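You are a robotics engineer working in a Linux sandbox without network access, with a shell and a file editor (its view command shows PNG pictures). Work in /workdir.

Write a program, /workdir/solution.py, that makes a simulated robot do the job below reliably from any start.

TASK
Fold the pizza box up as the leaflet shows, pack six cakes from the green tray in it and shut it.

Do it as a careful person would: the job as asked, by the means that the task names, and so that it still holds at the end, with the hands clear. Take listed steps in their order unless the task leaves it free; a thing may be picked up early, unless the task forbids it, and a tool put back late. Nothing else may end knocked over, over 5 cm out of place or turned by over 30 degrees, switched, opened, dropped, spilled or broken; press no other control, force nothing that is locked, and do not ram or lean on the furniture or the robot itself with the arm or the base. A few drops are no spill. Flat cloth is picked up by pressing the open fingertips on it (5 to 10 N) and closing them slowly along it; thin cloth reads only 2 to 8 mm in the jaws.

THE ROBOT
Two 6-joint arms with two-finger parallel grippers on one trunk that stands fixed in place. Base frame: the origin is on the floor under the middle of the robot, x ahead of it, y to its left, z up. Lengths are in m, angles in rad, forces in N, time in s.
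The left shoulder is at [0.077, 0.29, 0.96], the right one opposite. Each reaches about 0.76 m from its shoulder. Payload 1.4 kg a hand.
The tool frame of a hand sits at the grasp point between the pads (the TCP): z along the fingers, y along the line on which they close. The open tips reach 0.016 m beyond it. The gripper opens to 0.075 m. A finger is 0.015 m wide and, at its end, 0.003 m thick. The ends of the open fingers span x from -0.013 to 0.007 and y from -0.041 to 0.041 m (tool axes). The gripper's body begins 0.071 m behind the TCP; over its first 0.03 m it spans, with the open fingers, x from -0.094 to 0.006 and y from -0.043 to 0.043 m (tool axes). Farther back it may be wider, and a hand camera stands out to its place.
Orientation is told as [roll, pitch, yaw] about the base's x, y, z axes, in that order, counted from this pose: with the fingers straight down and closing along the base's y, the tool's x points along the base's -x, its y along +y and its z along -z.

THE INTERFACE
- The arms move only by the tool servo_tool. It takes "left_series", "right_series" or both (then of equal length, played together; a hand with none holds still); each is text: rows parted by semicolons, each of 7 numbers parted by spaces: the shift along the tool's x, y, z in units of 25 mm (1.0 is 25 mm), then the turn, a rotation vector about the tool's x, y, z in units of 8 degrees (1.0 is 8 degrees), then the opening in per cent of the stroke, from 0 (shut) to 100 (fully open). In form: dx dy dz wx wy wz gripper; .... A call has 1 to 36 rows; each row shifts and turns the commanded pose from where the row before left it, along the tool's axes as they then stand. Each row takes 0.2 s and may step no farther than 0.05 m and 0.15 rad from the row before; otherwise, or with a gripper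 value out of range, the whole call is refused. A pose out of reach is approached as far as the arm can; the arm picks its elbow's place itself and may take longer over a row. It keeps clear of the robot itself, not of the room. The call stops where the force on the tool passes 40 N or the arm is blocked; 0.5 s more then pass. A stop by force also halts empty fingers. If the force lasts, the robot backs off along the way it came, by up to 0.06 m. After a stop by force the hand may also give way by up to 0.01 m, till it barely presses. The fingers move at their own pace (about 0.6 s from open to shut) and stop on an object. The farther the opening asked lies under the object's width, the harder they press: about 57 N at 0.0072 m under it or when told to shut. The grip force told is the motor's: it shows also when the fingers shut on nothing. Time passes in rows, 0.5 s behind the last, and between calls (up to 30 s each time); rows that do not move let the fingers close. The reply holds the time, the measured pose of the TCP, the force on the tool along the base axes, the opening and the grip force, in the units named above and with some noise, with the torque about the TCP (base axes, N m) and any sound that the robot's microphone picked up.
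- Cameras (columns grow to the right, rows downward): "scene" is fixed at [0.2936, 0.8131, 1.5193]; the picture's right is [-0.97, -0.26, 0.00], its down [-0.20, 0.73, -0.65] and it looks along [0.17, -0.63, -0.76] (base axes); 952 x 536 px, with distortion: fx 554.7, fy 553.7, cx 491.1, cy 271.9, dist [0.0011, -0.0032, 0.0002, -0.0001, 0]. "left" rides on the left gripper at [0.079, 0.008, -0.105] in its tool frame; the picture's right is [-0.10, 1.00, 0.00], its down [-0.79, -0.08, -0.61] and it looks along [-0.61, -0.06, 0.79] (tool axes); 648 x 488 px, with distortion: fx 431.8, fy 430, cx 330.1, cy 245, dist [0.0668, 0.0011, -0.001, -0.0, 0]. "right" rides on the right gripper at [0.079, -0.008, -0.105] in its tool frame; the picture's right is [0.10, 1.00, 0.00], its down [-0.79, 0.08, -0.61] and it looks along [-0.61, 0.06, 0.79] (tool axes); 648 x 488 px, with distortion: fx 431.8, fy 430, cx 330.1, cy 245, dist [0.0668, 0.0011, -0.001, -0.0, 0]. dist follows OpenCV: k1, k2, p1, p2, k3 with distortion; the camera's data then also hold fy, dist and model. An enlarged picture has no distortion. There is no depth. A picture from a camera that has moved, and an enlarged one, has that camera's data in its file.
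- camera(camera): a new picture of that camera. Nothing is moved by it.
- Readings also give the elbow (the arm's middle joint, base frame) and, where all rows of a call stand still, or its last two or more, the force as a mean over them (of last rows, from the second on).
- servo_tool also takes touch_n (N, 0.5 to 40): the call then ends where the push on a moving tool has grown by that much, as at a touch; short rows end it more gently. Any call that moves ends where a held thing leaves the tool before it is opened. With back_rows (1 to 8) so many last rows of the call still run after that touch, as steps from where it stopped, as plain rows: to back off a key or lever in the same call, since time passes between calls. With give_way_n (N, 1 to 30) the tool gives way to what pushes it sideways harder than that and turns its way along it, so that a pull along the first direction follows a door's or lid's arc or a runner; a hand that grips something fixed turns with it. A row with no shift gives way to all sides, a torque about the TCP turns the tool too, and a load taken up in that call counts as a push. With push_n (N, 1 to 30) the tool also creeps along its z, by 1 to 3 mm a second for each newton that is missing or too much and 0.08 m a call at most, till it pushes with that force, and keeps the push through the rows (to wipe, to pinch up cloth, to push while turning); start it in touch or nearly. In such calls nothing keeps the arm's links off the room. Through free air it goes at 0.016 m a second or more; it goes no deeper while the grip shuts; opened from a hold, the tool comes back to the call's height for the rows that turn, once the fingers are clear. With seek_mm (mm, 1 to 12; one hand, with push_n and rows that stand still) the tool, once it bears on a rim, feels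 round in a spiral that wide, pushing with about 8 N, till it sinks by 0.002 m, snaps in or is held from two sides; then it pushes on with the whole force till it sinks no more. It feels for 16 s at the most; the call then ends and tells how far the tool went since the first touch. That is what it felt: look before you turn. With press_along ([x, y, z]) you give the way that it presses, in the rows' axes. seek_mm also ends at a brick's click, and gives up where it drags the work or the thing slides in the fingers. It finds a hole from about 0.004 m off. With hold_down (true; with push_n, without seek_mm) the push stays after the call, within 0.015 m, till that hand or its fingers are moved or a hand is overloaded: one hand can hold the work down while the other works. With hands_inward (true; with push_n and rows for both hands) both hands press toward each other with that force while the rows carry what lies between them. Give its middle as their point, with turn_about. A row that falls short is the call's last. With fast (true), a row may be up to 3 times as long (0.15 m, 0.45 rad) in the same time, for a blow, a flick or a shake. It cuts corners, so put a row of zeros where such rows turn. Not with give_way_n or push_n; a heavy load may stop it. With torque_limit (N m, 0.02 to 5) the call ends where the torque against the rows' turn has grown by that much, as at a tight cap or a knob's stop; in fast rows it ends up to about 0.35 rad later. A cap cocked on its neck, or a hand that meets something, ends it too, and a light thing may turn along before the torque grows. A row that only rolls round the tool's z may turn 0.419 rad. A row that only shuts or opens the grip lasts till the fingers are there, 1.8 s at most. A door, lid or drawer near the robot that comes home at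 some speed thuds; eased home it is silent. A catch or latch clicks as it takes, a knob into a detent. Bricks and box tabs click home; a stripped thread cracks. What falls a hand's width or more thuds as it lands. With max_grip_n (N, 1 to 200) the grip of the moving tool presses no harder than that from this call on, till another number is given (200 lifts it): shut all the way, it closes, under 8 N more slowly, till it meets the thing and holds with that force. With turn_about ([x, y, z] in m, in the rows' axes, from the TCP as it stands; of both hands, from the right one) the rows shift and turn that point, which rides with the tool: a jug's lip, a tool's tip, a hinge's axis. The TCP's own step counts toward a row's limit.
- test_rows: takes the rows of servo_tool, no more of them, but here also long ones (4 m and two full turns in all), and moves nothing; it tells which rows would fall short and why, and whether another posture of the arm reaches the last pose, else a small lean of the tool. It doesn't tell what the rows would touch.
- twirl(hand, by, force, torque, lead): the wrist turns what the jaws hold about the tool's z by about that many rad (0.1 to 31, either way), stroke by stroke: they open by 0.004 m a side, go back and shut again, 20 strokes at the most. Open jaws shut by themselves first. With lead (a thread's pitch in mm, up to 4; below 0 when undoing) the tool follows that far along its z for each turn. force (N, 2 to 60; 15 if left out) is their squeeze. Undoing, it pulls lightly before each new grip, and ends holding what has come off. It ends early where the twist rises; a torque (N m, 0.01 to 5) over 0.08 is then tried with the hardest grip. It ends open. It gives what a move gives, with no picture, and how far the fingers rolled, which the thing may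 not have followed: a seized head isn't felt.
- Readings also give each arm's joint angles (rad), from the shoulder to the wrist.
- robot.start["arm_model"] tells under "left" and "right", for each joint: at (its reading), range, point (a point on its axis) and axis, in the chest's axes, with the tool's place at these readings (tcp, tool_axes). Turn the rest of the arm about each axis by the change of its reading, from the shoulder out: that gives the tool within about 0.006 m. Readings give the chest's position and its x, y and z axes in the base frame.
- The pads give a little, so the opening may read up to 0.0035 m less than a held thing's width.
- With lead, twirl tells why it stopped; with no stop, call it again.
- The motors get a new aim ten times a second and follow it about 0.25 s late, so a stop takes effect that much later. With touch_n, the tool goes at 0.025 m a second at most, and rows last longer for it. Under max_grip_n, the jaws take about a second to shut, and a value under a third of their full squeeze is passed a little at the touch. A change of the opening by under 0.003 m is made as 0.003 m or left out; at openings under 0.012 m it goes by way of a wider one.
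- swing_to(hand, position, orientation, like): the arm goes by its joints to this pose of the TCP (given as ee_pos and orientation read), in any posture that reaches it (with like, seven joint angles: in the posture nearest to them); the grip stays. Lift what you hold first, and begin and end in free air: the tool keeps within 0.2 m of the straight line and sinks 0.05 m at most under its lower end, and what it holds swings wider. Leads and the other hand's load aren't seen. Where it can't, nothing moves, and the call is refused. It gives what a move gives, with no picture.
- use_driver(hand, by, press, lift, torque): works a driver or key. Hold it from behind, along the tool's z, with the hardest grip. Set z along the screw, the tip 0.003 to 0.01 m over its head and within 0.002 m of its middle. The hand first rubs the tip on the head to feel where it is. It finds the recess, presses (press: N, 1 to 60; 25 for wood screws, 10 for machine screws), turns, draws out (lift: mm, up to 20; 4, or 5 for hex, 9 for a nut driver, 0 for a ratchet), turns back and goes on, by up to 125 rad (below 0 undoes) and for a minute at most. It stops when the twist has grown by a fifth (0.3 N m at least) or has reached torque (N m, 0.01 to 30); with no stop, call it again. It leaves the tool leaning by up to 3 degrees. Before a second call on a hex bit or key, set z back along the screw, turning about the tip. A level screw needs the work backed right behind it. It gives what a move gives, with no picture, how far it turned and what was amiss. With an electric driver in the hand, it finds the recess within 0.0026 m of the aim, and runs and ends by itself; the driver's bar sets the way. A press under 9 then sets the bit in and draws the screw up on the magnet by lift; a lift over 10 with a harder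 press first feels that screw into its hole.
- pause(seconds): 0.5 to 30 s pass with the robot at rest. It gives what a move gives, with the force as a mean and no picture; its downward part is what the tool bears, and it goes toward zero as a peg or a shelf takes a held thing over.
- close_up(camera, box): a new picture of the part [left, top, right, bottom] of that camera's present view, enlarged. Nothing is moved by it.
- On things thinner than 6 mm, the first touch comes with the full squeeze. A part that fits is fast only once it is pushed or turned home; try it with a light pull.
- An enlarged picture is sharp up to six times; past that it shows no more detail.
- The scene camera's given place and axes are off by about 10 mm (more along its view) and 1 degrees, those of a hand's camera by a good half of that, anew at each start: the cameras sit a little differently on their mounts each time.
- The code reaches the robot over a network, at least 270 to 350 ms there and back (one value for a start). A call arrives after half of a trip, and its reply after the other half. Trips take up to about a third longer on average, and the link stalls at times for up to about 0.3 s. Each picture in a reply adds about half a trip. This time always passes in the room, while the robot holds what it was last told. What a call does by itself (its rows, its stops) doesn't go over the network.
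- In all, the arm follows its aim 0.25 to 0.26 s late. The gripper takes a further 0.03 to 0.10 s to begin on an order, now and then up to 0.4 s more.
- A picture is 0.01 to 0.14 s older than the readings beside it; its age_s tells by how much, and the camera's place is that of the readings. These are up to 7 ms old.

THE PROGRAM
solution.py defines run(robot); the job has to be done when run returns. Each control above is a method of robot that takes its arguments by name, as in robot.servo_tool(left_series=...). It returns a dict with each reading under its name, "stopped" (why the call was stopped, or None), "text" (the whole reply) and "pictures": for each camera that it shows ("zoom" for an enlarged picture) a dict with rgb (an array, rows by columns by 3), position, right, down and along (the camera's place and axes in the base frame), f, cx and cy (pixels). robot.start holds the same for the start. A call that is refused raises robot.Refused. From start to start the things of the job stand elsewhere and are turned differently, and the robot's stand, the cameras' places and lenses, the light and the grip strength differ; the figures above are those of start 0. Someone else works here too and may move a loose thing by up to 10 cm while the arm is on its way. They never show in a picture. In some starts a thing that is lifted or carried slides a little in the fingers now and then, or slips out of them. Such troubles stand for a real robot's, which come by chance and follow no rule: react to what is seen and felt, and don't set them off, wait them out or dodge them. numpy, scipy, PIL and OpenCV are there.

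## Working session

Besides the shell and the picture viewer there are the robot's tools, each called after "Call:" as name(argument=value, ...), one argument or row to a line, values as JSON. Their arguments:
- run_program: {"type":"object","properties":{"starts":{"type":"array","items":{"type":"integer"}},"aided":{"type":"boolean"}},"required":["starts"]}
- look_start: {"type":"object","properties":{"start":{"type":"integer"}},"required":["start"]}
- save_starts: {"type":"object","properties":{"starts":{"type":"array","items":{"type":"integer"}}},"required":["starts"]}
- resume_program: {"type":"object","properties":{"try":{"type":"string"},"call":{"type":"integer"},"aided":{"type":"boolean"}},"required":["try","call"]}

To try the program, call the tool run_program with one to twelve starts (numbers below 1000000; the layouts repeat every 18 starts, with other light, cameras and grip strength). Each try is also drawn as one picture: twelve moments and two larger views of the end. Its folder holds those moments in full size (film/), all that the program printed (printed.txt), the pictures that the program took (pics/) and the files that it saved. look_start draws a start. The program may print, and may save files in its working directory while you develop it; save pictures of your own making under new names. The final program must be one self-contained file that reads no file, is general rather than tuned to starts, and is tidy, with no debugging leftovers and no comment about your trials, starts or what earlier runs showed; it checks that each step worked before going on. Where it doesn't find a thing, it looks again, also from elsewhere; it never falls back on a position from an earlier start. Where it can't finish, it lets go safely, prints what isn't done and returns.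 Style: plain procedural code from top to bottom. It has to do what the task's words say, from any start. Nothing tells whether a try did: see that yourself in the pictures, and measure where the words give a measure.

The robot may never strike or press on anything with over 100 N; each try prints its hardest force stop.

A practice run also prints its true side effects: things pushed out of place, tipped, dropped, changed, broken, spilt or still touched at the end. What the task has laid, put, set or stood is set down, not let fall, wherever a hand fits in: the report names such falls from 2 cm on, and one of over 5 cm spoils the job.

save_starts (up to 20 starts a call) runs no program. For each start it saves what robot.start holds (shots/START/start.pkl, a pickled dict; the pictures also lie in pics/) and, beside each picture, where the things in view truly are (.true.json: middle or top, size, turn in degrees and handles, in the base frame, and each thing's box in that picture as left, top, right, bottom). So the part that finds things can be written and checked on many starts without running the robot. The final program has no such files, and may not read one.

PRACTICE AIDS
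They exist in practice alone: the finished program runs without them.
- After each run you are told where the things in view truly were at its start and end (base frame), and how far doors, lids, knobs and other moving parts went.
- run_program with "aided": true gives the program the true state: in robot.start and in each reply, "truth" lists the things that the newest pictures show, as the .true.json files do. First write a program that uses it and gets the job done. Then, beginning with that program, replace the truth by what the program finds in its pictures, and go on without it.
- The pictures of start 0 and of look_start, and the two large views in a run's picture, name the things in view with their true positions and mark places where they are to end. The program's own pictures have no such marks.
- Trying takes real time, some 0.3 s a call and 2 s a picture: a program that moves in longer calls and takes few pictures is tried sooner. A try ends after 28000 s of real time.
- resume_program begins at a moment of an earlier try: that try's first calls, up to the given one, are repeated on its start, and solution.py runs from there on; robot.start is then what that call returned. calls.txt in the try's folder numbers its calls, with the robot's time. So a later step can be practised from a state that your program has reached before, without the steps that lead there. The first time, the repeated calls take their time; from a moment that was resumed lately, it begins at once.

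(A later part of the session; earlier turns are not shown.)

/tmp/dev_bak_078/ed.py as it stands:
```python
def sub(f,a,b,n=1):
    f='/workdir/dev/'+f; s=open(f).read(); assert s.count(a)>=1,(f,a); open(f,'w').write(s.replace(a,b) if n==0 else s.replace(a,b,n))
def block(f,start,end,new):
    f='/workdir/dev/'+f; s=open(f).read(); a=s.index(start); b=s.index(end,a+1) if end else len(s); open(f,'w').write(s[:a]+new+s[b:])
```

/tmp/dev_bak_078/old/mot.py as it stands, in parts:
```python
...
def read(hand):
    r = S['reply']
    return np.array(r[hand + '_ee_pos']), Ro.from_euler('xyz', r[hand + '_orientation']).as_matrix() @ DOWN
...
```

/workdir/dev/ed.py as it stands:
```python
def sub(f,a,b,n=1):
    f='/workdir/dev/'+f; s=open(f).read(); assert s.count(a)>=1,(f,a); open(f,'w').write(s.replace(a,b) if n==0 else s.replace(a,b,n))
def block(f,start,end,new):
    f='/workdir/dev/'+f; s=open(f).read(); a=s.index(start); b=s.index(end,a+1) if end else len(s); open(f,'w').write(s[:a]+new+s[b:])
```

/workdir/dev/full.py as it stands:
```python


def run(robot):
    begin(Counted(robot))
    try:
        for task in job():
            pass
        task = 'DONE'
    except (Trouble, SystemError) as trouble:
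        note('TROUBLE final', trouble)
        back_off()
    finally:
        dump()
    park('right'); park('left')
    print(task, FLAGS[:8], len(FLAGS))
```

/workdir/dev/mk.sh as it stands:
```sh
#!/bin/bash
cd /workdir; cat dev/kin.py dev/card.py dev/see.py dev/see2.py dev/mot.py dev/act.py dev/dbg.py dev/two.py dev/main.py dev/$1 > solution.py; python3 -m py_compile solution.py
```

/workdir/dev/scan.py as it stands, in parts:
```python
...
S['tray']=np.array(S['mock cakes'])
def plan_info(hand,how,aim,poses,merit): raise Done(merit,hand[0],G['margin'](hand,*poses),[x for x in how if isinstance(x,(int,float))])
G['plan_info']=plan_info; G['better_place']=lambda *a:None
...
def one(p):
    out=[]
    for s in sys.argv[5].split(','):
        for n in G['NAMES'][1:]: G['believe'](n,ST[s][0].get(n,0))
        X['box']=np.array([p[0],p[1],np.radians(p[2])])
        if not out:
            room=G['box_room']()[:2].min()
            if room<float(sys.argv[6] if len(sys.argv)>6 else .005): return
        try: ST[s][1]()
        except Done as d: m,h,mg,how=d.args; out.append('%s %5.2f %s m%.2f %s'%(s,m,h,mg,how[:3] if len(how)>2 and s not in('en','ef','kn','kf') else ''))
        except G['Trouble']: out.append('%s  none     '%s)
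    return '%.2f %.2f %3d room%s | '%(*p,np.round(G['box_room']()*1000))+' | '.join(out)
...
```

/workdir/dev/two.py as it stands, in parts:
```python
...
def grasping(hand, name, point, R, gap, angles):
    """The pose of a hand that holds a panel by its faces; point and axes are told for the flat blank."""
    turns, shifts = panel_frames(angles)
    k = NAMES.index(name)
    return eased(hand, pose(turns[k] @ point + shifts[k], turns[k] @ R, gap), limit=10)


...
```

```bash
cd /workdir && for s in 0 8; do echo "--- $s"; grep -B7 -A8 "wall is not in" runs/078_start$s/dbg.txt | cut -c1-220 | grep -v "^locate"; done; grep -h "^taken" runs/07[678]*/dbg.txt | cut -c1-170
```

```text
--- 0
grip t=1434 box 398,126,45/0 L=42 | [123 165 132] d[-1 -2  1] r[0 0 1] F[0 0 1] g2
peak t=1439 FW=154 LF=-18 L=40 | [ 73 155 136] d[ 0 -2  1] r[-1  1  3] F[ 1 -2  0] g2 | [-100  -40   23] d[-1 -4 -1] r[-3  2  0] F[ 0 -1  9] g2
  seen [381. 138.  46.] err [1.1 3.  1.3] BW 26/29 L 47/43 LF 0/-7 NBE 100/94 FW 83/92
=== folding the lid flap try 0 t=1476 call 488 real 1890 cpu 185
  look 0.83 [397] err [0.6 1.5 1.5] [0.9 0.5 0.5]
taken ('near side', -0.045, -1, -40) t=1511 box 374,182,47/0 LF=-7 L=44 | [-102  -38   22] d[-1  7 -6] r[0 0 0] F[0 0 0] g0
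TROUBLE the wall is not in the fingers
  seen [357. 195.  48.] err [0.2 2.2 0.9] BW 27/29 L 46/44 LF 2/-7 NBE 100/93 FW 83/92
=== folding the lid flap try 1 t=1534 call 502 real 1971 cpu 208
AGAIN folding the lid flap
  look 0.85 [420] err [-0.1  0.2  1.4] [0.9 0.8 0.4]
taken ('near side', -0.045, -1, -40) t=1568 box 368,214,47/1  | [-82 -40  52] d[19  5 24] r[ 3 -5  0] F[ 1 -2 10] g2
moved to [380. 123.   2.] t=1574 box 429,153,1/10  | [-77 -28  51] d[25 17 23] r[ 5 -6  0] F[ 1  0 11] g2
plan 0.21 left [0.0, 118.0, 17.517, 20.0] room97/60 m0.31 | hold [-102  -45] lean40 m0.94 apart91 card-2 F-8
--- 8
grasped 2.3 [-18 137] F[0 2] t=1199 L=95 BW=4
lid t=1204 box 408,182,3/0 BW=68 L=44 | [-46  50 176] d[-1 -2  1] r[0 0 0] F[-2  3 -3] g2 | [-25  21  -1] d[-5  0 -4] r[0 1 0] F[-2 -6 19] g0
  seen [408. 186.   4.] err [2.5 4.7 0.6] BW 25/26 L 54/53
=== folding the near wing try 0 t=1236 call 404 real 1533 cpu 109
  look 0.88 [264] err [1.7 4.1 0.8] [ 1.2  0.2 -0. ]
taken ('near side', -0.045, -1, -40) t=1268 box 414,243,3/0  | [-99 -42  24] d[ 2  3 -4] r[-2 -1  0] F[0 0 1] g0
TROUBLE the wall is not in the fingers
  seen [415. 248.   3.] err [3.1 4.8 0.2] BW 31/26 L 46/52 NW 1/1
=== folding the near wing try 1 t=1290 call 418 real 1605 cpu 134
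AGAIN folding the near wing
  look 0.89 [343] err [2.2 4.8 0.7] [1.6 0.1 0.4]
taken ('near side', -0.045, -1, -40) t=1330 box 417,244,3/0 BW=26 | [-101  -44   29] d[0 1 1] r[0 0 0] F[-1 -2  0] g2
moved to [470. 207.  30.] t=1334 box 471,205,30/0  | [-102  -46   25] d[-1 -1 -3] r[0 0 0] F[-1 -1  9] g2
plan 0.19 left [12.0, 157.0, 46.09, 20.0] room23/187 m0.15 | hold [-102  -45] lean40 m0.17 apart95 card-2 F-8
taken (-0.06, -1, 20) t=1112 box 407,233,3/0 IW=101 NBE=94 | [-57 -73  29] d[3 5 2] r[0 0 0] F[-1  0  1] g9
taken (-0.06, -1, 10) t=1227 box 418,129,8/0 IW=104 WT=76 | [-60 -77  25] d[ 0  1 -2] r[-3  2  1] F[-1 -3  5] g9
taken (-0.06, -1, 10) t=1308 box 444,140,31/0 IW=108 WT=72 LF=-1 NW=93 | [-60 -79  21] d[ 0 -1 -6] r[-1  3  0] F[2 0 2] g9
taken (-0.06, -1, 30) t=1387 box 370,163,61/0 NFE=82 LF=-1 IW=48 WT=32 FW=12 NS=77 FFE=75 | [-53 -78  29] d[7 0 2] r[-1 -2  0] F[-2  1  1] g2
taken (0.02, -1, 30) t=1416 box 402,148,56/0 FW=27 IW=65 WT=41 FS=78 | [ 20 -77  26] d[ 0  1 -1] r[ 0 -1  0] F[-2  0  0] g0
taken (-0.06, -1, 10) t=1444 box 396,156,55/0 NFE=89 L=48 | [-53 -79  33] d[ 7 -1  6] r[0 0 0] F[-4  2  1] g2
taken (-0.02, -1, 20) t=1471 box 398,153,56/0 IW=70 NFE=83 WT=45 | [-20 -77  27] d[0 1 0] r[ 0 -1  0] F[ 0  0 -1] g0
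taken (-0.06, -1, 20) t=1034 box 401,235,5/0 IW=93 NBE=93 | [-58 -74  29] d[2 4 2] r[0 0 0] F[-2 -3  1] g9
taken (-0.06, -1, 0) t=1151 box 414,131,6/1 IW=98 WT=83 | [-61 -79  24] d[-1 -1 -3] r[-4  0  0] F[-2 -3  4] g9
taken (-0.02, -1, 10) t=1238 box 408,124,32/1 WT=78 IW=102 LF=0 NW=92 | [-18 -78  28] d[2 0 1] r[-2  1  1] F[-4 -1  1] g9
taken (-0.06, -1, 0) t=1318 box 378,127,16/0 WT=77 IW=103 LF=-1 NW=92 | [-63 -78  24] d[-3  0 -3] r[-1  1  0] F[1 0 3] g9
taken (-0.06, -1, 30) t=1398 box 384,121,46/0 LF=-5 | [-59 -77  28] d[1 1 1] r[-1  1  0] F[-1 -1  0] g8
taken (-0.02, -1, 10) t=1472 box 429,127,1/0  | [-19 -81  24] d[ 1 -3 -3] r[-1  0  0] F[-1 -1  1] g8
taken (-0.06, -1, 40) t=1114 box 394,319,12/1 IW=100 BW=-1 FBE=97 | [-57 -78  29] d[3 0 2] r[0 0 0] F[-3 -2  1] g9
taken (-0.06, -1, 30) t=1235 box 408,187,7/1 IW=104 WT=76 | [-57 -73  26] d[ 3  5 -1] r[-2  1  0] F[-1 -2  3] g9
taken (-0.06, -1, 30) t=1323 box 441,212,45/0 WT=74 IW=106 LF=-1 NW=92 | [-54 -77  29] d[6 1 2] r[-2  1  0] F[-3  0  1] g9
taken (-0.06, -1, 40) t=1404 box 439,180,59/0 LF=-1 | [-60 -81  24] d[ 0 -3 -3] r[-1  1  0] F[-2  1  0] g9
taken (-0.02, -1, 30) t=1480 box 437,184,15/0 IW=110 WT=70 LF=64 | [-18 -76  28] d[2 2 1] r[-1  0  0] F[-1  0  2] g8
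taken (-0.02, -1, 30) t=1516 box 403,204,1/0 IW=38 WT=36 FW=19 NFE=73 FFE=80 NS=84 FS=85 | [-20 -79  28] d[ 0 -1  1] r[-1  0  1] F[ 0 -1  2] g3
taken (-0.06, -1, 10) t=1552 box 384,229,-1/0 IW=59 WT=31 FW=-0 NS=76 LF=62 | [-57 -78  38] d[ 3  0 11] r[0 0 0] F[-2 -1  5] g2
taken ('near side', 0.0, -1, -40) t=1255 box 381,291,9/0  | [-101   -1   27] d[ 1 -1  0] r[0 0 0] F[-2 -3  0] g2
taken ('near side', 0.0, -1, -20) t=1322 box 397,176,1/0  | [-100    2   29] d[1 2 2] r[0 0 0] F[-1 -2  0] g2
taken ('near side', -0.045, -1, -40) t=1694 box 422,214,-9/0 BW=28 | [-99 -35  37] d[ 3 10  9] r[ 3 -1  0] F[ 0 -3  2] g2
taken ('near side', -0.045, 1, -30) t=1798 box 469,232,29/0 NS=92 LF=0 NW=93 | [-91 -41  51] d[10  4 22] r[ 2 -3  0] F[ 1 -1  6] g2
taken ('front wall', -0.045, 1, 30) t=1912 box 400,250,44/0 LF=-1 | [-47 -79  27] d[-2 -1  0] r[0 0 0] F[-2  0  0] g9
taken ('near side', -0.045, -1, -40) t=1944 box 388,164,-2/0  | [-100  -44   29] d[1 1 1] r[0 0 0] F[ 0 -2  0] g2
taken ('near side', 0.0, -1, -20) t=2026 box 391,162,-1/1 BW=24 | [-100    3   30] d[2 3 4] r[ 0  0 -1] F[-1 -3 -1] g2
taken ('near side', -0.045, -1, -30) t=1030 box 424,236,2/0  | [-101  -43   27] d[1 2 0] r[0 0 0] F[-1 -1  0] g2
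taken ('near side', -0.045, -1, -20) t=1313 box 403,125,6/1  | [-102  -46   19] d[-1 -1 -7] r[-4  0  0] F[-1 -1  2] g2
taken ('near side', -0.045, 1, 0) t=1413 box 421,117,30/0 LF=-1 NW=93 BW=29 | [-102  -46   25] d[-1 -1  1] r[-3  1  0] F[0 0 2] g2
taken ('near side', -0.045, -1, -40) t=1511 box 374,182,47/0 LF=-7 L=44 | [-102  -38   22] d[-1  7 -6] r[0 0 0] F[0 0 0] g0
taken ('near side', -0.045, -1, -40) t=1568 box 368,214,47/1  | [-82 -40  52] d[19  5 24] r[ 3 -5  0] F[ 1 -2 10] g2
taken ('near side', -0.045, -1, -40) t=1653 box 344,107,24/0 NS=90 | [-101  -45   27] d[ 0  0 -1] r[0 0 0] F[-1  0  1] g2
taken ('near side', 0.0, -1, -20) t=1740 box 422,115,0/0 BW=19 | [-102    1   28] d[0 1 1] r[0 0 0] F[ 0 -2  0] g2
taken ('near side', -0.045, -1, -30) t=977 box 419,279,6/0 NS=90 | [-98 -40  29] d[3 5 2] r[0 0 0] F[1 2 1] g2
taken ('near side', -0.045, -1, -40) t=1268 box 414,243,3/0  | [-99 -42  24] d[ 2  3 -4] r[-2 -1  0] F[0 0 1] g0
taken ('near side', -0.045, -1, -40) t=1330 box 417,244,3/0 BW=26 | [-101  -44   29] d[0 1 1] r[0 0 0] F[-1 -2  0] g2
taken ('near side', -0.045, 1, -30) t=1431 box 480,222,28/0 NS=92 LF=-1 NW=92 | [-91 -41  50] d[11  4 21] r[ 2 -3  0] F[ 1 -1  7] g2
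taken ('front wall', -0.045, 1, 30) t=1540 box 401,262,43/0 IW=95 LF=-1 | [-48 -78  26] d[-3  0 -1] r[0 0 0] F[-4  0  1] g9
taken ('near side', -0.045, 1, -10) t=1565 box 389,220,42/2 NS=92 | [-98 -43  35] d[3 2 9] r[ 1 -1 -1] F[0 0 6] g2
taken ('near side', -0.045, -1, -40) t=1669 box 389,221,44/0 LF=-1 | [-103  -42   26] d[-2  3 -2] r[1 0 0] F[ 0 -1  0] g2
taken ('near side', 0.0, -1, -20) t=1754 box 383,167,-1/1 BW=25 | [-103    2   25] d[-2  2 -1] r[0 0 0] F[-1 -2  1] g2
```

```bash
cd /workdir && for s in 078_start0 078_start8 078_start1 077_start8 077_start0; do echo "--- $s"; awk '/^open t=/{p=1} /^===/{if(p)print; p=0} p' runs/$s/dbg.txt | cut -c1-190 | grep -v "^locate\|look" | head -34; done
```

```text
--- 078_start0
open t=800  | [-35 -72  16] d[-5 -1 -7] r[0 2 0] F[-3 -2  2] g26
plan 0.23 right [-0.03, 48.0] room36/172 m0.41 | hold [ 55 -79] lean22 m0.35 apart45 card20 F-21
pressed t=815 box 426,237,0/0 IW=62 WT=97 FS=90 | [ 54 -75  47] d[-1  3 -9] r[2 1 0] F[ 1 -1 23] g0 | [-34 -70  17] d[-4  1 -6] r[0 2 0] F[-1 -2  0] g25
shut 16 clicks 0 t=832  | [ 53 -75  46] d[ -2   3 -10] r[2 1 0] F[ 1  0 23] g0 | [-35 -71  15] d[-5  8 -8] r[2 1 1] F[1 4 6] g24
slipped clicks 0 t=834 box 425,235,1/0 IW=67 FW=89 WT=94
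shut 26 clicks 0 t=836  | [ 53 -76  47] d[-2  3 -9] r[2 1 0] F[ 2  1 23] g0 | [-36 -73  12] d[ -6   6 -10] r[2 2 1] F[1 1 4] g23
slipped clicks 0 t=839 box 424,235,1/0 IW=74 WT=89
shut 12 clicks 0 t=842 box 424,234,1/0  | [ 53 -77  47] d[-2  2 -9] r[1 1 0] F[ 1  0 24] g0 | [-38 -75  11] d[ -8   4 -11] r[1 2 1] F[0 1 4] g23
slipped clicks 0 t=844 IW=82 WT=83
shut 40 clicks 0 t=847 box 424,234,2/0 IW=96 WT=74 | [ 53 -77  48] d[-2  2 -8] r[1 1 0] F[ 0  1 24] g0 | [-37 -78  11] d[ -7   1 -11] r[1 2 1] F[-2 -2  6] g16
slipped clicks 0 t=849 
  seen [409. 247.   2.] err [ 1.9 -1.6  1. ] FW 52/52 FS 90/82 FBE -38/-37 NBE -7/-7
=== rolling over the front wall try 1 t=870 call 299 real 1066 cpu 92
open t=913 WT=79 | [-37 -73  10] d[ -7  -2 -13] r[-1  2  1] F[ 1 -1 -1] g24
plan 0.22 right [-0.03, 48.0] room38/173 m0.41 | hold [ 55 -79] lean22 m0.34 apart44 card20 F-21
pressed t=928 box 425,237,1/0 IW=79 WT=86 | [ 54 -75  47] d[-1  4 -9] r[1 1 0] F[ 1  0 24] g0 | [-34 -74  13] d[-4 -3 -9] r[-1  1  0] F[ 1  2 -1] g24
shut 16 clicks 0 t=944 IW=77 | [ 54 -75  47] d[-1  4 -9] r[1 1 0] F[ 1 -1 23] g0 | [-34 -76  11] d[ -4   3 -12] r[1 1 0] F[1 4 7] g22
slipped clicks 0 t=946 IW=87 WT=80
shut 26 clicks 0 t=950 box 424,236,2/0 IW=95 WT=75 | [ 54 -75  48] d[-1  3 -8] r[1 1 0] F[ 0  1 24] g0 | [-35 -78  11] d[ -5   1 -12] r[0 1 1] F[ 0 -1  5] g17
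slipped clicks 0 t=952 IW=97
shut 12 clicks 0 t=955  | [ 54 -76  49] d[-1  3 -7] r[1 1 0] F[ 2  0 24] g0 | [-35 -80   9] d[ -5  -1 -13] r[0 1 1] F[1 3 4] g16
slipped clicks 0 t=957 IW=98 WT=74
shut 40 clicks 0 t=960 box 423,235,2/0 FW=90 IW=104 WT=76 | [ 54 -75  48] d[-1  4 -8] r[1 1 0] F[ 2  0 23] g0 | [-35 -84   9] d[ -5  -5 -14] r[-1  2  1] F[0 1 5] g9
  >> heard: click, click
slipped clicks 2 t=962 IW=88 WT=91
set t=962 IW=85 WT=94 | [ 54 -74  47] d[-2  4 -9] r[1 1 0] F[ 1  1 23] g0 | [-35 -86   9] d[ -5  -7 -13] r[-1  2  0] F[-1  0 -2] g24
  seen [408. 245.   3.] err [2.3 0.  1. ] FW 87/90 WT 89/94 IW 91/85 FBE -39/-37 NBE -7/-8
=== bring [395. 123.   2.] 0.081 -> 0.005 try 0 t=1009 call 339 real 1220 cpu 102
--- 078_start8
open t=861 box 420,282,5/0 IW=71 WT=91 | [-45 -70  13] d[  5   1 -10] r[1 0 0] F[ 5  6 -4] g25
plan 0.23 right [-0.05, 48.0] room31/66 m0.24 | hold [ 80 -79] lean20 m0.41 apart54 card20 F-20
pressed t=876 box 416,280,4/0  | [ 78 -76  46] d[ -2   3 -10] r[3 0 0] F[-2  0 22] g0 | [-49 -71  14] d[ 1  0 -8] r[1 0 0] F[ 3  4 -4] g25
shut 16 clicks 0 t=893 box 415,279,5/0  | [ 78 -76  46] d[ -2   3 -10] r[3 0 0] F[-2 -1 21] g0 | [-49 -75  11] d[  1   4 -12] r[2 0 0] F[2 4 4] g24
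slipped clicks 0 t=895 IW=82 WT=84
shut 26 clicks 0 t=898 box 414,278,6/0  | [ 78 -77  47] d[-2  2 -9] r[2 1 0] F[-2 -1 22] g0 | [-51 -78  12] d[ -1   1 -11] r[1 1 0] F[2 3 5] g20
slipped clicks 0 t=900 box 415,278,5/0 IW=96 WT=75
shut 12 clicks 0 t=903 box 414,277,6/0  | [ 77 -77  48] d[-3  2 -8] r[2 1 0] F[-1 -1 22] g0 | [-52 -81  13] d[-2 -2 -9] r[0 1 0] F[2 3 5] g17
slipped clicks 0 t=906 IW=102 WT=72
shut 40 clicks 0 t=909 IW=108 NS=88 | [ 77 -76  48] d[-3  2 -8] r[2 1 0] F[-1  0 20] g0 | [-53 -85  12] d[ -3  -6 -10] r[-1  1  1] F[0 2 3] g9
  >> heard: click, click
slipped clicks 2 t=911 FW=90 IW=89 WT=90
set t=911 IW=86 WT=94 | [ 77 -76  46] d[ -3   3 -10] r[2 1 0] F[ 0  0 20] g0 | [-52 -85  13] d[-2 -6 -9] r[-1  1  0] F[-1 -2 -1] g24
  seen [414. 277.   7.] err [3.1 0.6 0.8] FW 86/90 WT 89/94 FBE -45/-35 NBE -42/-41
=== bring [395. 173.   2.] 0.113 -> 0.029 try 0 t=955 call 310 real 1180 cpu 89
--- 078_start1
open t=838 NFE=90 IW=67 FW=88 WT=89 | [-41 -68  26] d[9 3 4] r[ 2 -1 -1] F[ 3  3 -1] g25
plan 0.22 right [-0.05, 48.0] room38/215 m0.47 | hold [ 55 -79] lean20 m0.41 apart49 card22 F-19
pressed t=852 box 440,220,-3/0 IW=59 WT=97 | [ 52 -72  45] d[ -3   6 -11] r[3 0 0] F[-2  0 21] g0 | [-44 -69  26] d[6 2 4] r[ 1 -1 -1] F[2 4 0] g25
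shut 16 clicks 0 t=868 IW=64 | [ 53 -73  45] d[ -2   6 -11] r[3 0 0] F[-1  0 21] g0 | [-45 -72  24] d[5 7 1] r[ 2 -1  0] F[2 4 6] g21
slipped clicks 0 t=870 WT=95 IW=66
shut 26 clicks 0 t=874 box 439,219,-3/0  | [ 53 -73  45] d[ -2   6 -11] r[3 0 0] F[-1  0 21] g0 | [-47 -73  23] d[3 6 0] r[ 2 -1  0] F[1 1 7] g21
slipped clicks 0 t=876 box 438,218,-2/0 WT=93 IW=69
  >> stopped in row 5 (left hand): the force on the tool passed its limit at 40 N (the readings are from after the stop); the commanded pose is now the measured one
TROUBLE stopped in row 5 (left hand): the force on the tool passed its limit at 40 N (the readings are from after the stop); the commanded pose is now the measured one
  seen [404. 210.  -6.] err [ 3.7 -3.8  0.9] FW 53/52 WT 51/57 FBE -25/-26 NBE -12/-13
=== rolling over the front wall try 1 t=900 call 308 real 1125 cpu 93
open t=948 WT=82 IW=51 NS=92 | [-25 -67  45] d[ 5  4 21] r[ 2 -2 -1] F[-2 -1  8] g24
plan 0.25 right [-0.03, 36.0] room35/215 m0.19 | hold [ 55 -79] lean14 m0.38 apart53 card20 F-25
pressed t=964 box 408,212,-7/0 WT=97 IW=37 | [ 56 -73  47] d[ 1  6 -9] r[ 2 -1 -1] F[-1  0 27] g0 | [-24 -66  46] d[ 6  5 22] r[ 2 -3 -1] F[0 0 6] g24
shut 16 clicks 0 t=980 box 409,212,-8/0 FW=90 IW=57 | [ 56 -73  47] d[ 1  6 -9] r[ 2 -1 -1] F[-1  1 27] g0 | [-25 -70  43] d[ 5  9 19] r[ 4 -2 -1] F[-1  2 12] g14
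slipped clicks 0 t=982 IW=46
shut 26 clicks 0 t=986 box 408,212,-7/0 IW=60 | [ 56 -73  47] d[ 1  6 -9] r[ 2 -1 -1] F[-1  1 27] g0 | [-24 -71  43] d[ 6  8 19] r[ 3 -2  0] F[-1  0 12] g12
slipped clicks 0 t=988 IW=48
shut 12 clicks 0 t=991 IW=51 | [ 56 -73  47] d[ 1  6 -9] r[ 2 -1 -1] F[-1  0 27] g0 | [-24 -70  43] d[ 6  9 19] r[ 3 -2  0] F[-2 -2 12] g15
slipped clicks 0 t=993 IW=47
shut 40 clicks 0 t=996 box 408,211,-7/0 IW=60 | [ 56 -73  47] d[ 1  6 -9] r[ 2 -1 -1] F[-1  0 27] g0 | [-24 -72  43] d[ 6  7 19] r[ 3 -2  0] F[-1 -1 11] g12
slipped clicks 0 t=998 IW=46
  seen [406. 219.  -7.] err [ 5.  -4.7  1. ] FW 54/52 FBE -25/-26 NBE -14/-13
=== rolling over the front wall try 2 t=1020 call 347 real 1264 cpu 105
open t=1069 WT=82 IW=51 | [-26 -67  46] d[ 4  4 22] r[ 2 -2 -1] F[-2  0  9] g25
plan 0.25 right [-0.03, 36.0] room36/216 m0.21 | hold [ 80 -79] lean10 m0.40 apart53 card22 F-22
pressed t=1084 box 409,221,-8/0 WT=96 IW=36 | [ 80 -74  48] d[ 0  5 -7] r[ 2 -1 -1] F[-2 -1 23] g0 | [-25 -66  46] d[ 5  5 23] r[ 2 -3 -1] F[0 0 8] g25
shut 16 clicks 0 t=1101 IW=54 | [ 80 -74  48] d[ 0  5 -7] r[ 2 -1  0] F[-1  1 25] g0 | [-25 -71  44] d[ 5  8 20] r[ 4 -2 -1] F[-1  0 13] g15
slipped clicks 0 t=1103 box 410,221,-8/0 IW=46
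shut 26 clicks 0 t=1106 box 409,220,-8/0 FW=89 IW=62 | [ 80 -74  48] d[ 0  5 -8] r[ 2 -1  0] F[-2  0 24] g0 | [-25 -72  44] d[ 5  7 20] r[ 3 -2 -1] F[ 0  0 12] g12
slipped clicks 0 t=1108 box 410,221,-9/0 IW=48
shut 12 clicks 0 t=1111 box 409,221,-8/0 IW=52 | [ 80 -74  48] d[ 0  5 -8] r[ 2 -1  0] F[-1  1 24] g0 | [-25 -70  43] d[ 5  9 19] r[ 3 -2  0] F[ 0 -2 12] g15
slipped clicks 0 t=1113 box 410,221,-9/0 IW=48
shut 40 clicks 0 t=1116 box 410,221,-8/0 IW=62 | [ 80 -74  48] d[ 0  5 -8] r[ 2 -1  0] F[-1  2 24] g0 | [-25 -72  43] d[ 5  7 19] r[ 3 -1 -1] F[-1 -1 12] g12
--- 077_start8
open t=1146  | [  2 -70  25] d[2 1 3] r[0 0 0] F[-2 -4  1] g25
plan 0.23 right [0.0, 48.0] room42/76 m0.15 | hold [ 80 -79] lean22 m0.42 apart38 card17 F-25
pressed t=1157 box 380,292,7/0 IW=109 WT=48 | [ 79 -75  50] d[-1  4 -6] r[1 0 0] F[-1  1 28] g0 | [  3 -70  25] d[3 1 3] r[0 0 0] F[-2 -4  2] g25
shut 16 clicks 0 t=1173 IW=66 WT=94 FS=90 NS=90 | [ 79 -74  46] d[ -2   5 -10] r[1 1 0] F[ 0  1 26] g0 | [  2 -73  22] d[2 6 0] r[ 2 -1  0] F[2 2 6] g20
slipped clicks 0 t=1176 IW=76 WT=88
shut 26 clicks 0 t=1178 IW=78 | [ 78 -74  46] d[ -2   4 -10] r[1 1 0] F[ 0  2 26] g0 | [ -1 -74  19] d[-1  5 -3] r[2 0 1] F[ 0 -4  6] g19
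slipped clicks 0 t=1181 box 379,291,8/0 IW=87 WT=81
shut 12 clicks 0 t=1184 box 379,289,8/0  | [ 79 -75  47] d[-2  4 -9] r[1 1 0] F[ 0  1 26] g0 | [ -4 -76  14] d[-4  3 -9] r[1 1 1] F[1 3 5] g19
slipped clicks 0 t=1186 box 379,290,8/0 IW=96 WT=75
shut 40 clicks 0 t=1189 box 378,288,9/1 FW=90 IW=107 WT=73 | [ 78 -75  48] d[-2  4 -8] r[1 1 0] F[-1  2 25] g0 | [ -6 -81  11] d[ -6  -2 -12] r[0 2 1] F[0 1 4] g9
  >> heard: click, click
slipped clicks 2 t=1191 box 378,288,9/0 IW=86 WT=94
set t=1191  | [ 78 -74  46] d[ -2   4 -10] r[1 1 0] F[ 0  1 25] g0 | [ -6 -82  10] d[ -6  -3 -12] r[0 2 1] F[0 0 0] g24
  >> right hand out of reach, approached as far as the arm can: row 6 (row 6: the arm would meet the other arm; short by 0.013 m and 0.087 rad)
  >> right hand out of reach, approached as far as the arm can: row 1 (row 1: the arm would meet the other arm; short by 0.029 m and 0.14 rad)
  >> right hand out of reach, approached as far as the arm can: row 1 (row 1: the arm would meet the other arm; short by 0.027 m and 0.035 rad)
  seen [376. 288.   9.] err [ 2.  -0.1 -0. ] FW 87/90 IW 93/85 FBE -33/-17 NBE -41/-41
=== bring [395. 167.   2.] 0.123 -> 0.026 try 0 t=1234 call 396 real 2016 cpu 376
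--- 077_start0
open t=1595 NFE=40 FW=11 | [-46 -73  24] d[ 4 -2  2] r[ 0 -1 -1] F[2 3 0] g25
plan 0.22 right [-0.05, 48.0] room25/202 m0.28 | hold [ 55 -79] lean20 m0.38 apart41 card22 F-20
pressed t=1609 box 429,267,3/0  | [ 23 -51   1] d[-32  28 -55] r[10  7  0] F[0 0 7] g0 | [-47 -73  24] d[ 3 -2  2] r[ 0 -1 -1] F[ 1  2 -1] g25
shut 16 clicks 0 t=1625 NFE=14 FW=5 | [ 23 -51   1] d[-32  28 -55] r[10  7  0] F[0 0 9] g0 | [-57 -82  10] d[ -7  -3 -13] r[-1  2  1] F[1 2 6] g0
slipped clicks 0 t=1627 NFE=7 FW=3
shut 26 clicks 0 t=1630  | [ 23 -51   1] d[-32  28 -55] r[10  7  0] F[0 1 9] g0 | [-60 -86   6] d[-10  -7 -16] r[-2  3  1] F[ 0 -1  3] g0
slipped clicks 0 t=1632 
shut 12 clicks 0 t=1635  | [ 23 -51   1] d[-32  28 -55] r[10  7  0] F[ 0  1 10] g0 | [-59 -87   6] d[ -9  -8 -16] r[-2  4  1] F[2 1 4] g0
slipped clicks 0 t=1637 
shut 40 clicks 0 t=1640  | [ 23 -51   1] d[-32  28 -55] r[10  7  0] F[0 0 9] g0 | [-59 -89   6] d[ -9 -10 -17] r[-2  3  1] F[ 0 -2  6] g0
slipped clicks 0 t=1642 
  seen [411. 277.   4.] err [-0.9  0.5  0.9] FW 3/3 NS 90/80 FFE 90/83 NFE 90/6 FBE -43/-40 NBE -33/-28
=== rolling over the front wall try 3 t=1662 call 531 real 2992 cpu 892
open t=1789  | [-35 -72  15] d[-5 -1 -8] r[0 1 1] F[ 0 -3  0] g25
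plan 0.22 right [-0.03, 48.0] room49/188 m0.28 | hold [ 80 -79] lean20 m0.34 apart45 card20 F-18
pressed t=1804  | [ 50 -49   1] d[-30  29 -55] r[9 7 0] F[ 1 -1  6] g0 | [-34 -71  16] d[-4  0 -7] r[0 1 1] F[-1 -2  1] g25
shut 16 clicks 0 t=1821 box 429,266,7/0 NFE=25 | [ 50 -50   1] d[-30  29 -55] r[9 7 0] F[1 0 8] g0 | [-39 -85   6] d[ -9  -6 -17] r[-1  3  1] F[1 2 4] g0
slipped clicks 0 t=1823 
shut 26 clicks 0 t=1826 NFE=27 | [ 50 -50   1] d[-30  29 -55] r[9 7 0] F[2 1 7] g0 | [-41 -89   6] d[-11 -10 -17] r[-2  3  1] F[-1  0  5] g0
slipped clicks 0 t=1828 box 429,265,7/0 NFE=24
shut 12 clicks 0 t=1831 NFE=27 | [ 50 -50   1] d[-30  29 -55] r[9 7 0] F[ 1 -1  7] g0 | [-40 -89   6] d[-10 -10 -17] r[-2  3  1] F[1 2 4] g0
slipped clicks 0 t=1833 box 429,264,8/0 NFE=25
shut 40 clicks 0 t=1836  | [ 49 -50   1] d[-31  29 -55] r[9 7 0] F[ 1 -1  7] g0 | [-41 -87   6] d[-11  -8 -17] r[-2  3  1] F[-1  0  5] g0
slipped clicks 0 t=1838 box 428,263,8/0 
  seen [410. 274.   9.] err [-0.9  0.5  0.8] FW 7/7 NS 90/80 FFE 90/83 NFE 90/26 FBE -42/-40 NBE -34/-29
TROUBLE final rolling over the front wall
```

```bash
cd /workdir && for s in 078_start1 078_start9 078_start3 078_start0; do echo "--- $s"; awk '/^=== folding the near front ear try 0/{p=1} /^=== folding the front wall/{p=0} p' runs/$s/dbg.txt | cut -c1-200 | grep -v "^locate\|look\|AGAIN" | head -24; done
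```

```text
--- 078_start1
=== folding the near front ear try 0 t=461 call 153 real 533 cpu 53
plan 0.41 left ['near front ear', 0.0, 140.0, 88.0] room56/172 m0.40 | hold [  30 -170] lean40 m0.44 apart55 card13 F-16
grip t=482 box 431,219,0/2 NFE=-45 | [-120 -103   29] d[ 0 -1 -2] r[0 0 0] F[-1  2  1] g2
peak t=493 NFE=139 IW=3 WT=2 NS=89 FW=-6 BW=2 | [-76 -56  31] d[ 4 -4  3] r[-1 -1  0] F[ 2 -3 -2] g2 | [  28 -171   -1] d[-2 -1 -4] r[0 0 0] F[ 0  0 18] g0
  seen [425. 224.   1.] err [ 0.7 -0.2  0.9] NS 93/90 NFE 83/83
=== folding the far front ear try 0 t=532 call 178 real 643 cpu 58
plan 0.35 left ['far front ear', 12.0, 140.0, 88.0] room150/64 m0.03 | hold [ -70 -170] lean21 m0.84 apart79 card15 F-18
grip t=558 box 432,219,0/2 FFE=-11 IW=0 WT=-0 NFE=83 FW=2 FS=86 | [ 112 -122   34] d[ 1 -3  7] r[0 0 0] F[2 0 0] g2
peak t=563 box 462,204,-11/2 FFE=94 IW=2 FS=93 FW=-4 | [ 78 -98  40] d[  2 -51  11] r[-9 -2 12] F[-4 -6 -1] g12 | [ -73 -171   -1] d[-3  0 -4] r[0 0 1] F[-2  1 20] g0
  >> left hand out of reach, approached as far as the arm can: row 3 (row 3: joint 4 at its end (1 is at the shoulder); short by 0.011 m and 0.0 rad)
  seen [437. 225.  -3.] err [ 1.3 -1.5  0.4] FS 85/86 FFE 52/55
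=== folding the far front ear try 1 t=606 call 203 real 731 cpu 63
plan 0.40 left ['far front ear', 0.0, 140.0, 88.0] room177/47 m0.21 | hold [ -70 -170] lean31 m1.19 apart65 card13 F-16
grip t=638 box 441,222,-3/0 FFE=54 FW=-0 IW=0 FS=85 | [  71 -102   25] d[ 0  1 -4] r[0 0 0] F[-2  0  0] g2
peak t=644 FFE=141 FS=88 IW=2 WT=2 FW=-4 BW=-1 | [ 75 -46  29] d[0 0 2] r[0 0 0] F[-4  1 -2] g2 | [ -72 -176   -2] d[-3 -5 -5] r[-1  0  0] F[-1  0 19] g0
  seen [436. 226.  -2.] err [ 1.5 -1.2  0.8] FS 85/88 FFE 83/84
--- 078_start9
=== folding the near front ear try 0 t=511 call 172 real 588 cpu 61
plan 0.42 left ['near front ear', 0.0, 140.0, 88.0] room32/159 m0.45 | hold [  30 -170] lean40 m0.51 apart55 card13 F-17
grip t=531 box 407,220,0/2 NFE=-44 NBE=-43 | [-120 -103   30] d[ 1 -1 -1] r[0 0 0] F[1 0 2] g2
peak t=542 box 407,220,0/1 NFE=140 IW=2 NS=88 FW=-4 | [-76 -51  30] d[5 1 3] r[ 1 -1  0] F[ 1  1 -1] g2 | [  28 -169    0] d[-3 -1 -3] r[0 1 0] F[-2 -2 19] g0
  seen [402. 224.   0.] err [-2.7  0.3  0.3] NS 93/89 NFE 83/83
=== folding the far front ear try 0 t=582 call 197 real 690 cpu 65
plan 0.37 left ['far front ear', 30.0, 140.0, 88.0] room124/29 m0.05 | hold [ -70 -170] lean15 m0.39 apart80 card17 F-18
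grip t=611 box 407,220,-1/6 FFE=-11 IW=0 NFE=83 FW=6 FS=93 | [ 106 -122   33] d[ 0 -2  5] r[-1  1  0] F[1 0 1] g2
peak t=617 box 445,214,-14/0 FFE=94 FW=-1 | [ 86 -92  36] d[ 10 -45   7] r[-7 -4 13] F[ 5 -9  0] g10 | [ -73 -160    0] d[-3  9 -3] r[2 0 1] F[-1  0 20] g0
  >> left hand out of reach, approached as far as the arm can: row 3 (row 3: joint 4 at its end (1 is at the shoulder); short by 0.011 m and 0.0 rad)
  seen [427. 230.  -8.] err [-0.3 -0.4  0.1] FS 89/90 FFE 57/55
=== folding the far front ear try 1 t=661 call 223 real 780 cpu 70
plan 0.43 left ['far front ear', 0.0, 140.0, 88.0] room152/44 m0.27 | hold [ -70 -170] lean21 m0.80 apart54 card15 F-18
grip t=694 box 428,227,-8/0 FFE=57 FS=90 | [  65 -103   24] d[-3 -2 -3] r[-1  0  0] F[-1 -1  1] g2
peak t=699 box 429,227,-8/0 FFE=140 FS=88 FW=-3 | [ 73 -46  28] d[-2  0  0] r[0 1 0] F[ 0  1 -1] g2 | [ -73 -172    2] d[-3 -2 -1] r[-1  0  1] F[-2 -1 24] g0
  seen [425. 231.  -7.] err [-2.4 -0.2  0.6] FS 88/89 FFE 82/83
--- 078_start3
=== folding the near front ear try 0 t=465 call 149 real 545 cpu 54
plan 0.42 left ['near front ear', 0.0, 140.0, 88.0] room31/108 m0.19 | hold [  30 -170] lean33 m0.22 apart57 card18 F-18
grip t=488 box 404,224,0/2 NFE=-47 NBE=-43 | [-122 -103   30] d[ 0 -2  0] r[0 0 0] F[1 1 3] g2
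peak t=498 box 404,224,0/0 NFE=140 IW=2 WT=2 NS=88 FW=-4 | [-74 -49  31] d[7 4 4] r[ 2 -1  0] F[ 1 -1 -2] g2 | [  28 -169   -1] d[-3 -2 -4] r[0 0 0] F[-2 -2 21] g0
  seen [402. 224.   0.] err [-0.2 -0.1  0.3] NS 92/89 NFE 83/83
=== folding the far front ear try 0 t=539 call 174 real 657 cpu 59
plan 0.37 left ['far front ear', 30.0, 140.0, 88.0] room51/26 m0.09 | hold [ -70 -170] lean31 m1.20 apart83 card18 F-18
grip t=564 box 408,224,-1/5 FFE=-12 IW=0 WT=-0 NFE=83 FW=6 FS=93 FBE=-38 | [ 109 -121   35] d[ 3 -2  7] r[-1  0  0] F[2 0 2] g2
peak t=569 box 441,213,-13/0 FFE=94 FW=-1 | [ 86 -94  37] d[ 10 -47   9] r[-8 -5 14] F[  7 -10   2] g11 | [ -74 -166    1] d[-4  3 -2] r[0 0 1] F[-2  2 20] g0
  seen [424. 224.  -7.] err [ 1.  -0.8  0.2] FS 86/87 FFE 51/55
=== folding the far front ear try 1 t=610 call 198 real 741 cpu 64
plan 0.41 left ['far front ear', -12.0, 140.0, 88.0] room68/25 m0.18 | hold [ -70 -170] lean31 m1.19 apart88 card13 F-17
grip t=644 box 420,228,-5/2 FFE=54 FW=2 FS=87 | [  69 -103   28] d[-2  2 -1] r[ 1  1 -2] F[-3  1 -1] g2
peak t=650 box 430,223,-8/1 FFE=135 FW=-3 | [ 77 -53  30] d[ 2 -7  2] r[0 0 3] F[ 2 -3 -1] g2 | [ -71 -176    0] d[-2 -6 -3] r[-1 -1  0] F[-2 -1 19] g0
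  seen [427. 224.  -8.] err [-1.3 -0.5 -0.1] FS 84/88 FFE 80/80
--- 078_start0
=== folding the near front ear try 0 t=504 call 169 real 549 cpu 59
plan 0.40 left ['near front ear', 0.0, 140.0, 88.0] room34/156 m0.29 | hold [  30 -170] lean40 m0.44 apart89 card13 F-15
grip t=525 box 420,235,1/1 NFE=-45 | [-119 -106   28] d[ 3 -3 -1] r[-1 -1  0] F[0 0 3] g2
peak t=536 box 420,234,1/1 NFE=140 IW=3 WT=2 NS=88 FW=-5 NBE=-42 | [-74 -52  30] d[6 0 3] r[ 0 -1  0] F[ 2 -2 -4] g2 | [  25 -170   -1] d[-5 -1 -4] r[0 1 0] F[ 1  0 16] g0
  seen [402. 245.   2.] err [-1.1 -0.   0.5] NS 93/89 NFE 84/84
=== folding the far front ear try 0 t=576 call 194 real 657 cpu 63
plan 0.38 left ['far front ear', 30.0, 140.0, 88.0] room106/45 m0.08 | hold [ -70 -170] lean21 m0.82 apart93 card15 F-18
grip t=601 box 422,234,0/5 FFE=-8 IW=0 NFE=84 WT=-0 FW=5 FS=90 | [ 108 -120   34] d[ 2 -1  6] r[-1  0  0] F[3 0 2] g2
peak t=606 box 423,234,0/0 FFE=133 FW=-0 | [ 84 -62  37] d[  8 -15   8] r[-2 -3  6] F[ 7 -6  2] g2 | [ -75 -170   -1] d[-4  0 -4] r[0 0 0] F[ 0 -1 21] g0
  seen [410. 243.  -0.] err [ 1.  -0.2  0.6] FS 86/87 FFE 78/79
```

```bash
cd /workdir && cat > /tmp/e2.py <<'EOF'
exec(open('/workdir/dev/ed.py').read())
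sub('two.py',"turns[k] @ R, gap), limit=10)","turns[k] @ R, gap), limit=0 if 'front ear' in name else 10)")
sub('scan.py',"""how[:3] if len(how)>2 and s not in('en','ef','kn','kf') else ''""","""how[:3]""")
sub('scan.py',"""[x for x in how if isinstance(x,(int,float))])""","""[x for x in how if isinstance(x,(int,float))] if not isinstance(how[0],str) or 'ear' not in how[0][-4:] or len(how)<6 else [how[3],int(np.degrees(np.arcsin(how[2][1,2])))])""")
EOF
python3 /tmp/e2.py && sh dev/mk.sh full.py && time OMP_NUM_THREADS=1 python3 dev/scan.py 9 .38,.395,.41 .22,.26 -20,-12,-5,3 en,ef
```

```text
0.38 0.22 -20 room[ 63. 176. 147.] | en  0.08 l m0.53 [30, -12] | ef  0.37 l m0.25 [30, -12]
0.38 0.22 -12 room[ 74. 183. 138.] | en  0.18 l m0.48 [15, -12] | ef  0.38 l m0.15 [30, -12]
0.38 0.22  -5 room[ 77. 188. 130.] | en  0.33 l m0.74 [30, 0] | ef  0.36 l m0.05 [30, -12]
0.38 0.22   3 room[ 64. 196. 122.] | en  0.41 l m0.51 [0, -12] | ef  0.18 l m-0.06 [30, -12]
0.38 0.26 -20 room[ 38. 216. 147.] | en  0.08 l m0.40 [30, -12] | ef  0.39 l m0.33 [30, -12]
0.38 0.26 -12 room[ 34. 223. 138.] | en  0.18 l m0.33 [15, -12] | ef  0.39 l m0.24 [30, -12]
0.38 0.26  -5 room[ 37. 228. 130.] | en  0.32 l m0.66 [30, 0] | ef  0.40 l m0.15 [30, -12]
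0.38 0.26   3 room[ 38. 236. 122.] | en  0.39 l m0.71 [30, 0] | ef  0.35 l m0.04 [30, -12]
0.40 0.22 -20 room[ 78. 177. 162.] | en  0.33 l m0.52 [30, -12] | ef  0.38 l m0.18 [30, -12]
0.40 0.22 -12 room[ 74. 184. 153.] | en  0.39 l m0.44 [15, -12] | ef  0.39 l m0.12 [30, -12]
0.40 0.22  -5 room[ 77. 189. 145.] | en  0.42 l m0.32 [0, -12] | ef  0.36 l m0.06 [30, -12]
0.40 0.22   3 room[ 78. 195. 137.] | en  0.43 l m0.48 [0, -12] | ef  0.20 l m-0.05 [30, -12]
0.40 0.26 -20 room[ 38. 217. 162.] | en  0.33 l m0.37 [30, -12] | ef  0.39 l m0.27 [30, -12]
0.40 0.26 -12 room[ 34. 224. 153.] | en  0.39 l m0.30 [15, -12] | ef  0.41 l m0.21 [30, -12]
0.40 0.26  -5 room[ 37. 229. 145.] | en  0.41 l m0.19 [0, -12] | ef  0.39 l m0.15 [30, -12]
0.40 0.26   3 room[ 38. 234. 137.] | en  0.40 l m0.74 [15, 0] | ef  0.36 l m0.04 [30, -12]
0.41 0.22 -20 room[ 78. 178. 177.] | en  0.40 l m0.49 [30, -12] | ef  0.38 l m0.21 [30, 0]
0.41 0.22 -12 room[ 74. 186. 168.] | en  0.42 l m0.41 [15, -12] | ef  0.37 l m0.10 [30, 0]
0.41 0.22  -5 room[ 77. 191. 160.] | en  0.42 l m0.29 [0, -12] | ef  0.31 l m0.01 [30, 0]
0.41 0.22   3 room[ 78. 192. 152.] | en  0.41 l m0.45 [0, -12] | ef  0.10 l m-0.10 [30, 0]
0.41 0.26 -20 room[ 38. 218. 177.] | en  0.40 l m0.34 [30, -12] | ef  0.40 l m0.19 [30, -12]
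0.41 0.26 -12 room[ 34. 226. 168.] | en  0.41 l m0.27 [15, -12] | ef  0.40 l m0.18 [30, 0]
0.41 0.26  -5 room[ 37. 231. 160.] | en  0.40 l m0.63 [15, 0] | ef  0.39 l m0.09 [30, 0]
0.41 0.26   3 room[ 38. 232. 152.] | en  0.41 l m0.52 [0, 0] | ef  0.25 l m-0.02 [30, 0]
real	0m27.418s
user	0m48.410s
sys	0m0.556s
```

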